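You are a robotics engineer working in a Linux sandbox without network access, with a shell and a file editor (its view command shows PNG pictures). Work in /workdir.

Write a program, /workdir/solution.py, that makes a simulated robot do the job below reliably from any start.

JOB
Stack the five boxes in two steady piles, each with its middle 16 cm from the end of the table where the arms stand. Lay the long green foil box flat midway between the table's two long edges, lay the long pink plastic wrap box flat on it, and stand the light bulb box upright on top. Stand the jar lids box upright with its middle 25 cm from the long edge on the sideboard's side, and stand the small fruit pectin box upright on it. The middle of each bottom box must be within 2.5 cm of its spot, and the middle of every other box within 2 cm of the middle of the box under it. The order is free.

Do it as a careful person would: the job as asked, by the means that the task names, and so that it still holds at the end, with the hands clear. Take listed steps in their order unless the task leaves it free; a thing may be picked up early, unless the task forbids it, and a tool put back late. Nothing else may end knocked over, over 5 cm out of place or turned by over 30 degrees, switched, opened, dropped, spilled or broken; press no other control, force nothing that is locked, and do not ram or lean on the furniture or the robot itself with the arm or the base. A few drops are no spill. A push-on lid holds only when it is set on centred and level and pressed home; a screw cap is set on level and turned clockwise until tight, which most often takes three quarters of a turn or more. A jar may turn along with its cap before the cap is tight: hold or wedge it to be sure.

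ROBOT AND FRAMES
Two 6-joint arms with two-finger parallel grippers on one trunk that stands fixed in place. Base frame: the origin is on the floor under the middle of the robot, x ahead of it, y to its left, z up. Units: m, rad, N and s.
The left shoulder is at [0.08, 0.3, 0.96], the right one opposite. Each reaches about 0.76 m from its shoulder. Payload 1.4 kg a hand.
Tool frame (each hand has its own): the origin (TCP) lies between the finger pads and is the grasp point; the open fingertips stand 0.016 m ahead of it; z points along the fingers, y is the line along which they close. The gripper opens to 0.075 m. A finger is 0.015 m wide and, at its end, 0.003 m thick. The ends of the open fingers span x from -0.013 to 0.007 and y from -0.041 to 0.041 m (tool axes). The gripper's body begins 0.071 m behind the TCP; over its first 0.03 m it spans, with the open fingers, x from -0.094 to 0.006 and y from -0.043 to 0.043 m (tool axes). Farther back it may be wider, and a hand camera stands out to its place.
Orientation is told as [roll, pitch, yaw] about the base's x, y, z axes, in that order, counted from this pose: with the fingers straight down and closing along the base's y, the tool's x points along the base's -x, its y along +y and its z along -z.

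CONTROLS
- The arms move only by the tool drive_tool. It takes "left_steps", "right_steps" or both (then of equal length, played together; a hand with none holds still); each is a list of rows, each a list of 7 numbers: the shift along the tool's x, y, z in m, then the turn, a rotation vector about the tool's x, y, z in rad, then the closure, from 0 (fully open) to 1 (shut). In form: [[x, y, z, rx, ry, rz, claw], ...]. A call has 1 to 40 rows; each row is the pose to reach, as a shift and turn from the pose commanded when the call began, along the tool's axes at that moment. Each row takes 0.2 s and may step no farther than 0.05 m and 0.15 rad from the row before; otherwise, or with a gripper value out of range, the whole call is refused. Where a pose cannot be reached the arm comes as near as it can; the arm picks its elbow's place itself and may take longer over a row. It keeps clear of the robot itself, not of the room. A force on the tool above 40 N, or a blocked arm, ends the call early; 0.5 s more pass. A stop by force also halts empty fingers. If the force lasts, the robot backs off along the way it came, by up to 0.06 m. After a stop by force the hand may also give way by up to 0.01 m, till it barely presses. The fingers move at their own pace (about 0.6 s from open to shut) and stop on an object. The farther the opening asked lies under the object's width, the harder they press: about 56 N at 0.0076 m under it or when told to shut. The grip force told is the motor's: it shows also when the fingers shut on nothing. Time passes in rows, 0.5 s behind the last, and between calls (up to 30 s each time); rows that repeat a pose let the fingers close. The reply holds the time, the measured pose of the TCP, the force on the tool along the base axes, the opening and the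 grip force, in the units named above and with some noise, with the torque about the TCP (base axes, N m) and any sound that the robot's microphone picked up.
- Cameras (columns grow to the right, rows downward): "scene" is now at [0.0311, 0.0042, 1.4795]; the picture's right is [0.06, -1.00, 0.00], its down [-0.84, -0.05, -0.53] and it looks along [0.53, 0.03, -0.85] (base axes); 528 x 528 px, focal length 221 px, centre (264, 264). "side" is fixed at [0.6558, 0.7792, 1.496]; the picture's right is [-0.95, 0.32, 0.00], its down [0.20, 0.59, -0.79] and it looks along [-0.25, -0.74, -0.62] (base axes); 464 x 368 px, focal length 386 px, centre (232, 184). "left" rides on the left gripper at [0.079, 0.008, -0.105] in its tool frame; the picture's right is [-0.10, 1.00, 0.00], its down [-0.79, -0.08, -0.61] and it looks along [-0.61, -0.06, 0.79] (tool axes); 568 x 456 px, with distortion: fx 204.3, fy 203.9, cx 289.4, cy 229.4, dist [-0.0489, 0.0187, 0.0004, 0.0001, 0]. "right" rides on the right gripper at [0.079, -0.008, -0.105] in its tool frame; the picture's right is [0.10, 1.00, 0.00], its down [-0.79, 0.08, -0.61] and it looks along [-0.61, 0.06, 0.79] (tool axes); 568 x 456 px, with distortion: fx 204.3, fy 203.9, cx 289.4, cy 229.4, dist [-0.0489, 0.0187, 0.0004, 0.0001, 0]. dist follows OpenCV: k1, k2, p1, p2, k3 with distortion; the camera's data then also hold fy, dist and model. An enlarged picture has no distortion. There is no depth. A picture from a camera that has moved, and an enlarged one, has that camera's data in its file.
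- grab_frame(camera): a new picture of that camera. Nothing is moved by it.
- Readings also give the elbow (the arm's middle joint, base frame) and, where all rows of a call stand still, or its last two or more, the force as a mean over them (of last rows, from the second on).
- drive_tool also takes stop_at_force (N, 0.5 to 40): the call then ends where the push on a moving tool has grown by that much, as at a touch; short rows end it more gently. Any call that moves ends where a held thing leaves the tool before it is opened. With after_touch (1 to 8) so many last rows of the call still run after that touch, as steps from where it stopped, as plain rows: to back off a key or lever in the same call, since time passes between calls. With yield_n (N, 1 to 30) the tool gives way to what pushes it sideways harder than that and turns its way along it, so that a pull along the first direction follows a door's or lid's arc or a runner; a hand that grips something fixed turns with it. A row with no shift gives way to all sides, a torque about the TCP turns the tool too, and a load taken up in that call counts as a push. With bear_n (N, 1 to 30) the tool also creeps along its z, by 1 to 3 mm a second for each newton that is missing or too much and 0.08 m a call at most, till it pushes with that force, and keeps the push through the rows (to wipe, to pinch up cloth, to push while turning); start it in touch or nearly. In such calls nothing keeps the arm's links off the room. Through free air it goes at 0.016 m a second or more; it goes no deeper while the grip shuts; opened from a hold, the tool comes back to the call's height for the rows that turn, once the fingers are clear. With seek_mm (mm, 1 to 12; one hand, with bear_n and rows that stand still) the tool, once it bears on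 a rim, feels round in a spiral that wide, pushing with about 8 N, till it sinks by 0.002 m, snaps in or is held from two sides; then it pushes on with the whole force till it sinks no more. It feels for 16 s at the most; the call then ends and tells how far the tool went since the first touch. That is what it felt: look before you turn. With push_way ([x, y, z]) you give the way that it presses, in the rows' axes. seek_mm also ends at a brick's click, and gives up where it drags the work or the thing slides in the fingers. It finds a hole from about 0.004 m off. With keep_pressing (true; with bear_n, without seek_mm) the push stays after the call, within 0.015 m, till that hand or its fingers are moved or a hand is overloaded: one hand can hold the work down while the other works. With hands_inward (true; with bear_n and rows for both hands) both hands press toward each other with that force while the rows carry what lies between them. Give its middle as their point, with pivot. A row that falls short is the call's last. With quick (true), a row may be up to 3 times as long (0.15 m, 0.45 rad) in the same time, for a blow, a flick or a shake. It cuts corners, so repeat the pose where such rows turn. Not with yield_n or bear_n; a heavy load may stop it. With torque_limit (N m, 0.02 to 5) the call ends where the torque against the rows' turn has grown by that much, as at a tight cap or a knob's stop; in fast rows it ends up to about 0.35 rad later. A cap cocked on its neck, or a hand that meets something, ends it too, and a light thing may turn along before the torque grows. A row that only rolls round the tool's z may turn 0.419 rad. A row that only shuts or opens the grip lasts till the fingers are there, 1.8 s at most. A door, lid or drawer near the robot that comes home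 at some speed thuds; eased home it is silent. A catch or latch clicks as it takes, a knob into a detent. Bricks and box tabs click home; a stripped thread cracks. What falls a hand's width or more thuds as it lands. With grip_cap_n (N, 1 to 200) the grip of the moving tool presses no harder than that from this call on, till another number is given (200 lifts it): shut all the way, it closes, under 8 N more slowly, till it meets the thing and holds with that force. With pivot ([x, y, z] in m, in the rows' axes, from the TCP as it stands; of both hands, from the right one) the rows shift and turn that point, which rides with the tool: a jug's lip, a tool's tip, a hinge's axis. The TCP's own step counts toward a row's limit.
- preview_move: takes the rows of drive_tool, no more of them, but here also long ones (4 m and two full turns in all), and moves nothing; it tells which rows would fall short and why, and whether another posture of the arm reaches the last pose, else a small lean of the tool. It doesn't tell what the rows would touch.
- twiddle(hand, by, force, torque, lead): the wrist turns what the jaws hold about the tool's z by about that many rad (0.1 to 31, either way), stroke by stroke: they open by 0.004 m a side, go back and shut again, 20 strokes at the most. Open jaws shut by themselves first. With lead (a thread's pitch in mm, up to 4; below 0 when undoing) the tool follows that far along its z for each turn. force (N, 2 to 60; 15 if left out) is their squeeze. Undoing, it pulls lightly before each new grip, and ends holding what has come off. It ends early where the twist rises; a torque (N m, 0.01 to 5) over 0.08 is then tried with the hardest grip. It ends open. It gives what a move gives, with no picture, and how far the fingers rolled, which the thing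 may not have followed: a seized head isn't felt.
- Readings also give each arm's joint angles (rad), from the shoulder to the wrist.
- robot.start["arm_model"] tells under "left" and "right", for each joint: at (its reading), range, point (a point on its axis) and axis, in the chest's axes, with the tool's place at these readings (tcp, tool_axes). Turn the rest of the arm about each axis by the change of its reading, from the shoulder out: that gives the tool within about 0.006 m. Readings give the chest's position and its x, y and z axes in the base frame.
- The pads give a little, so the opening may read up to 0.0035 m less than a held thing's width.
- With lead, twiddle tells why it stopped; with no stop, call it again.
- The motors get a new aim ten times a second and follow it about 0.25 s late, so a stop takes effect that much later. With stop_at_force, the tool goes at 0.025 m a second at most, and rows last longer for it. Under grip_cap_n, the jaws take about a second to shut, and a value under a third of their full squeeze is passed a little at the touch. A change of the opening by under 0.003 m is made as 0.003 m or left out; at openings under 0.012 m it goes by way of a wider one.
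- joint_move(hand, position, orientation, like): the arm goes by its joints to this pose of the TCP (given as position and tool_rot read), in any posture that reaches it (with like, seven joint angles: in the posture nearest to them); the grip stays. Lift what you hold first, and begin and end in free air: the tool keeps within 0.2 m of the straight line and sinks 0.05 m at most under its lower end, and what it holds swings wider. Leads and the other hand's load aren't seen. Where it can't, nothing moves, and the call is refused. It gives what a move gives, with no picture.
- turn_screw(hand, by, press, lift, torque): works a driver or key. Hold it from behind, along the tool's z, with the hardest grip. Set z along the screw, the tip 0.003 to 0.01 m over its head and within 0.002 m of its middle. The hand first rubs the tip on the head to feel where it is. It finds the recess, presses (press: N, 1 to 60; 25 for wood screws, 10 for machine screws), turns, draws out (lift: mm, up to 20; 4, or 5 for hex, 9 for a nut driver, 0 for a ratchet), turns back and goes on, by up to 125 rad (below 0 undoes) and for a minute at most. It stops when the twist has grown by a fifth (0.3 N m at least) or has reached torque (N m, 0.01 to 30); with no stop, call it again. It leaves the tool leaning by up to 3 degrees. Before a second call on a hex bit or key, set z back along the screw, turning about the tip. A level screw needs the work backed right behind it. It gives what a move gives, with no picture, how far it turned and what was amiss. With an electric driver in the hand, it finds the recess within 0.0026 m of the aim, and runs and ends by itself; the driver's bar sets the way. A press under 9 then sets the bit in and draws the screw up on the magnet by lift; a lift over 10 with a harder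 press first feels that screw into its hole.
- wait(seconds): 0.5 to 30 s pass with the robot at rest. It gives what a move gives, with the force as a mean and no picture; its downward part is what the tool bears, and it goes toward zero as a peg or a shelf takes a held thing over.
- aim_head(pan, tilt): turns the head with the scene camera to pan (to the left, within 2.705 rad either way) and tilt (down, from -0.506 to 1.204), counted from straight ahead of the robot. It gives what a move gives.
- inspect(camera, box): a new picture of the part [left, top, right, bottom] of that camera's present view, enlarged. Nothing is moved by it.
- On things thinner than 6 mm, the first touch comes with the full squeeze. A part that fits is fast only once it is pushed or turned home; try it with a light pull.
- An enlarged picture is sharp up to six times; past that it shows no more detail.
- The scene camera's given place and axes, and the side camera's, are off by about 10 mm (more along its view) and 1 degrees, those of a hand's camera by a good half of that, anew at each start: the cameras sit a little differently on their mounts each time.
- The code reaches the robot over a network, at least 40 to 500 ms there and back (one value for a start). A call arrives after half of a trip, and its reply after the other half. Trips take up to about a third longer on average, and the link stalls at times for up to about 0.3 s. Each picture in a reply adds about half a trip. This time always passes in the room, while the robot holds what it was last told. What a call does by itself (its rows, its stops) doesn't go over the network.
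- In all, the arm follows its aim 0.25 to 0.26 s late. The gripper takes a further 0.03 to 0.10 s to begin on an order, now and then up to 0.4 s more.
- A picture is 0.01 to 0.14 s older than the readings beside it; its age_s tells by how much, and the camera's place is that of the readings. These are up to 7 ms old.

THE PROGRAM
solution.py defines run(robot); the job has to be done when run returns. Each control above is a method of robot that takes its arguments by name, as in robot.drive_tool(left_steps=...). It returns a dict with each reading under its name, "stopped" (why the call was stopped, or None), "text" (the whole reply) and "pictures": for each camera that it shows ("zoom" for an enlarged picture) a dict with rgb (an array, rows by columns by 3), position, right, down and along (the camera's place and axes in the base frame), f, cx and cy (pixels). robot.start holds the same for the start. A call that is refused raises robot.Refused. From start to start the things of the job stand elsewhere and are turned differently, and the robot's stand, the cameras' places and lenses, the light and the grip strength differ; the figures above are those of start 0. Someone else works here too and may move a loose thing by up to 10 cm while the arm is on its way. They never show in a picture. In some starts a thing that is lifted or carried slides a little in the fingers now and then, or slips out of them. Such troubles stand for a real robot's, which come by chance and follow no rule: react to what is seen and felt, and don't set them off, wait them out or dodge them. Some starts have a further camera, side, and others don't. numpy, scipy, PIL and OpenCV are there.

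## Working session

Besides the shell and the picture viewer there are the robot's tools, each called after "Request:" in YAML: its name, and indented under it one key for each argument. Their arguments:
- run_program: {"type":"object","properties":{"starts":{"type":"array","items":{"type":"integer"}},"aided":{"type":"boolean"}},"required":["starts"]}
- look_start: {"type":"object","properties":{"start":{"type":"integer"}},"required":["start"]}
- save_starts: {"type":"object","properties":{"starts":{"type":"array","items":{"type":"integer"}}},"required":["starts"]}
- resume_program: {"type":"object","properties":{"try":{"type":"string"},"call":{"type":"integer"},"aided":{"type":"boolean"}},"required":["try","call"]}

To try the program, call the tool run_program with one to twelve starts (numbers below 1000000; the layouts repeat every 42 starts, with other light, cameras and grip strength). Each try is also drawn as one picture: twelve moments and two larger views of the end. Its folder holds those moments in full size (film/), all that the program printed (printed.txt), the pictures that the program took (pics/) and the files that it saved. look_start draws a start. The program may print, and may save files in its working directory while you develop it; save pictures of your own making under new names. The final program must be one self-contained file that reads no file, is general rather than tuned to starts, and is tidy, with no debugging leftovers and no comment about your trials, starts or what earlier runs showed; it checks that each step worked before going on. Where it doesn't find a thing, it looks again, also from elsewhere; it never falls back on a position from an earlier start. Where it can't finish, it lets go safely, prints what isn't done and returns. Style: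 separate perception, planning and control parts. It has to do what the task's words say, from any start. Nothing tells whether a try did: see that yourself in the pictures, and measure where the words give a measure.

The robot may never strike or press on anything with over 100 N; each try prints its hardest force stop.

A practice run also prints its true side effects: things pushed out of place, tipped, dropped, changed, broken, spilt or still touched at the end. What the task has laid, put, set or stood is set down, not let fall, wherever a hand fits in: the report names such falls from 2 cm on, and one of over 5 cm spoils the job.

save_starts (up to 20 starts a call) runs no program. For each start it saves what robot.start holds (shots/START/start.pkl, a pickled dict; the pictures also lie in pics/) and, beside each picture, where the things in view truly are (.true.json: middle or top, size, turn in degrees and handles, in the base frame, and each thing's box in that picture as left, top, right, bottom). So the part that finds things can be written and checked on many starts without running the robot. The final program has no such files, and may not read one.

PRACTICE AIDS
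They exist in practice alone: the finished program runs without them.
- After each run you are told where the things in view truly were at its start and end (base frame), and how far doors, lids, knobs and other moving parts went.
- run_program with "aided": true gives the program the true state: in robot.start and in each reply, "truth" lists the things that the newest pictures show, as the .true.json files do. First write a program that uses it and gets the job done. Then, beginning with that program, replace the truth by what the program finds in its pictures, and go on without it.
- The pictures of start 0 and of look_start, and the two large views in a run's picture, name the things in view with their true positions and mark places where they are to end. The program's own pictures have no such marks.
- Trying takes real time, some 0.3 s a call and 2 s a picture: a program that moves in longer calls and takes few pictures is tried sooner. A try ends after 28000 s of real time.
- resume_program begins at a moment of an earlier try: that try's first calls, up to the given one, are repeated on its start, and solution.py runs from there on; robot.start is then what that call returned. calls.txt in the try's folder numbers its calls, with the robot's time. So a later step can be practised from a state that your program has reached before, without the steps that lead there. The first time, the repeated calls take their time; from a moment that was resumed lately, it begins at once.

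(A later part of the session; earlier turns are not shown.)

View /workdir/runs/038_start132/film.png

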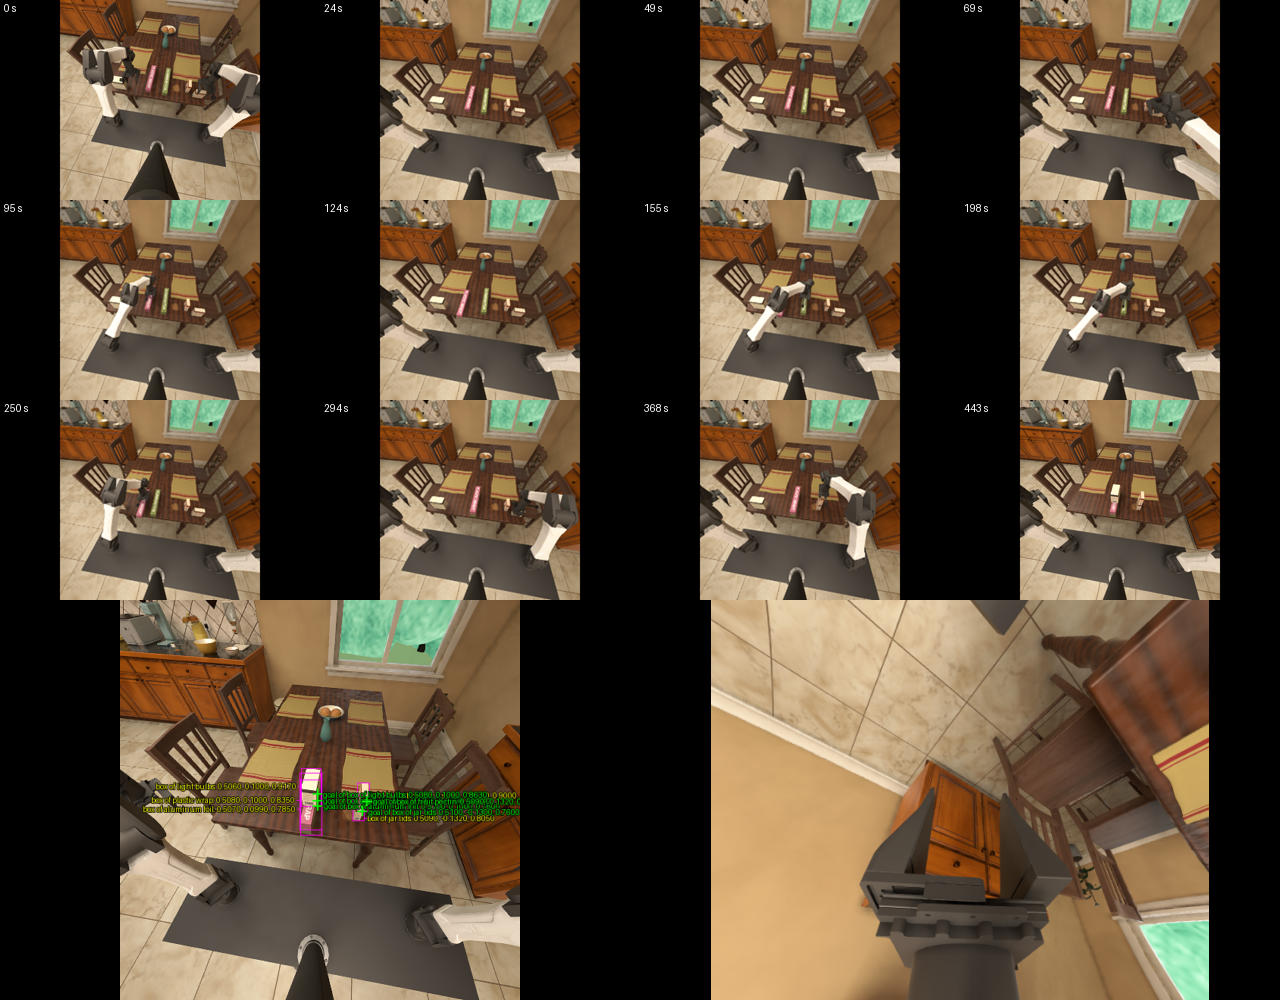

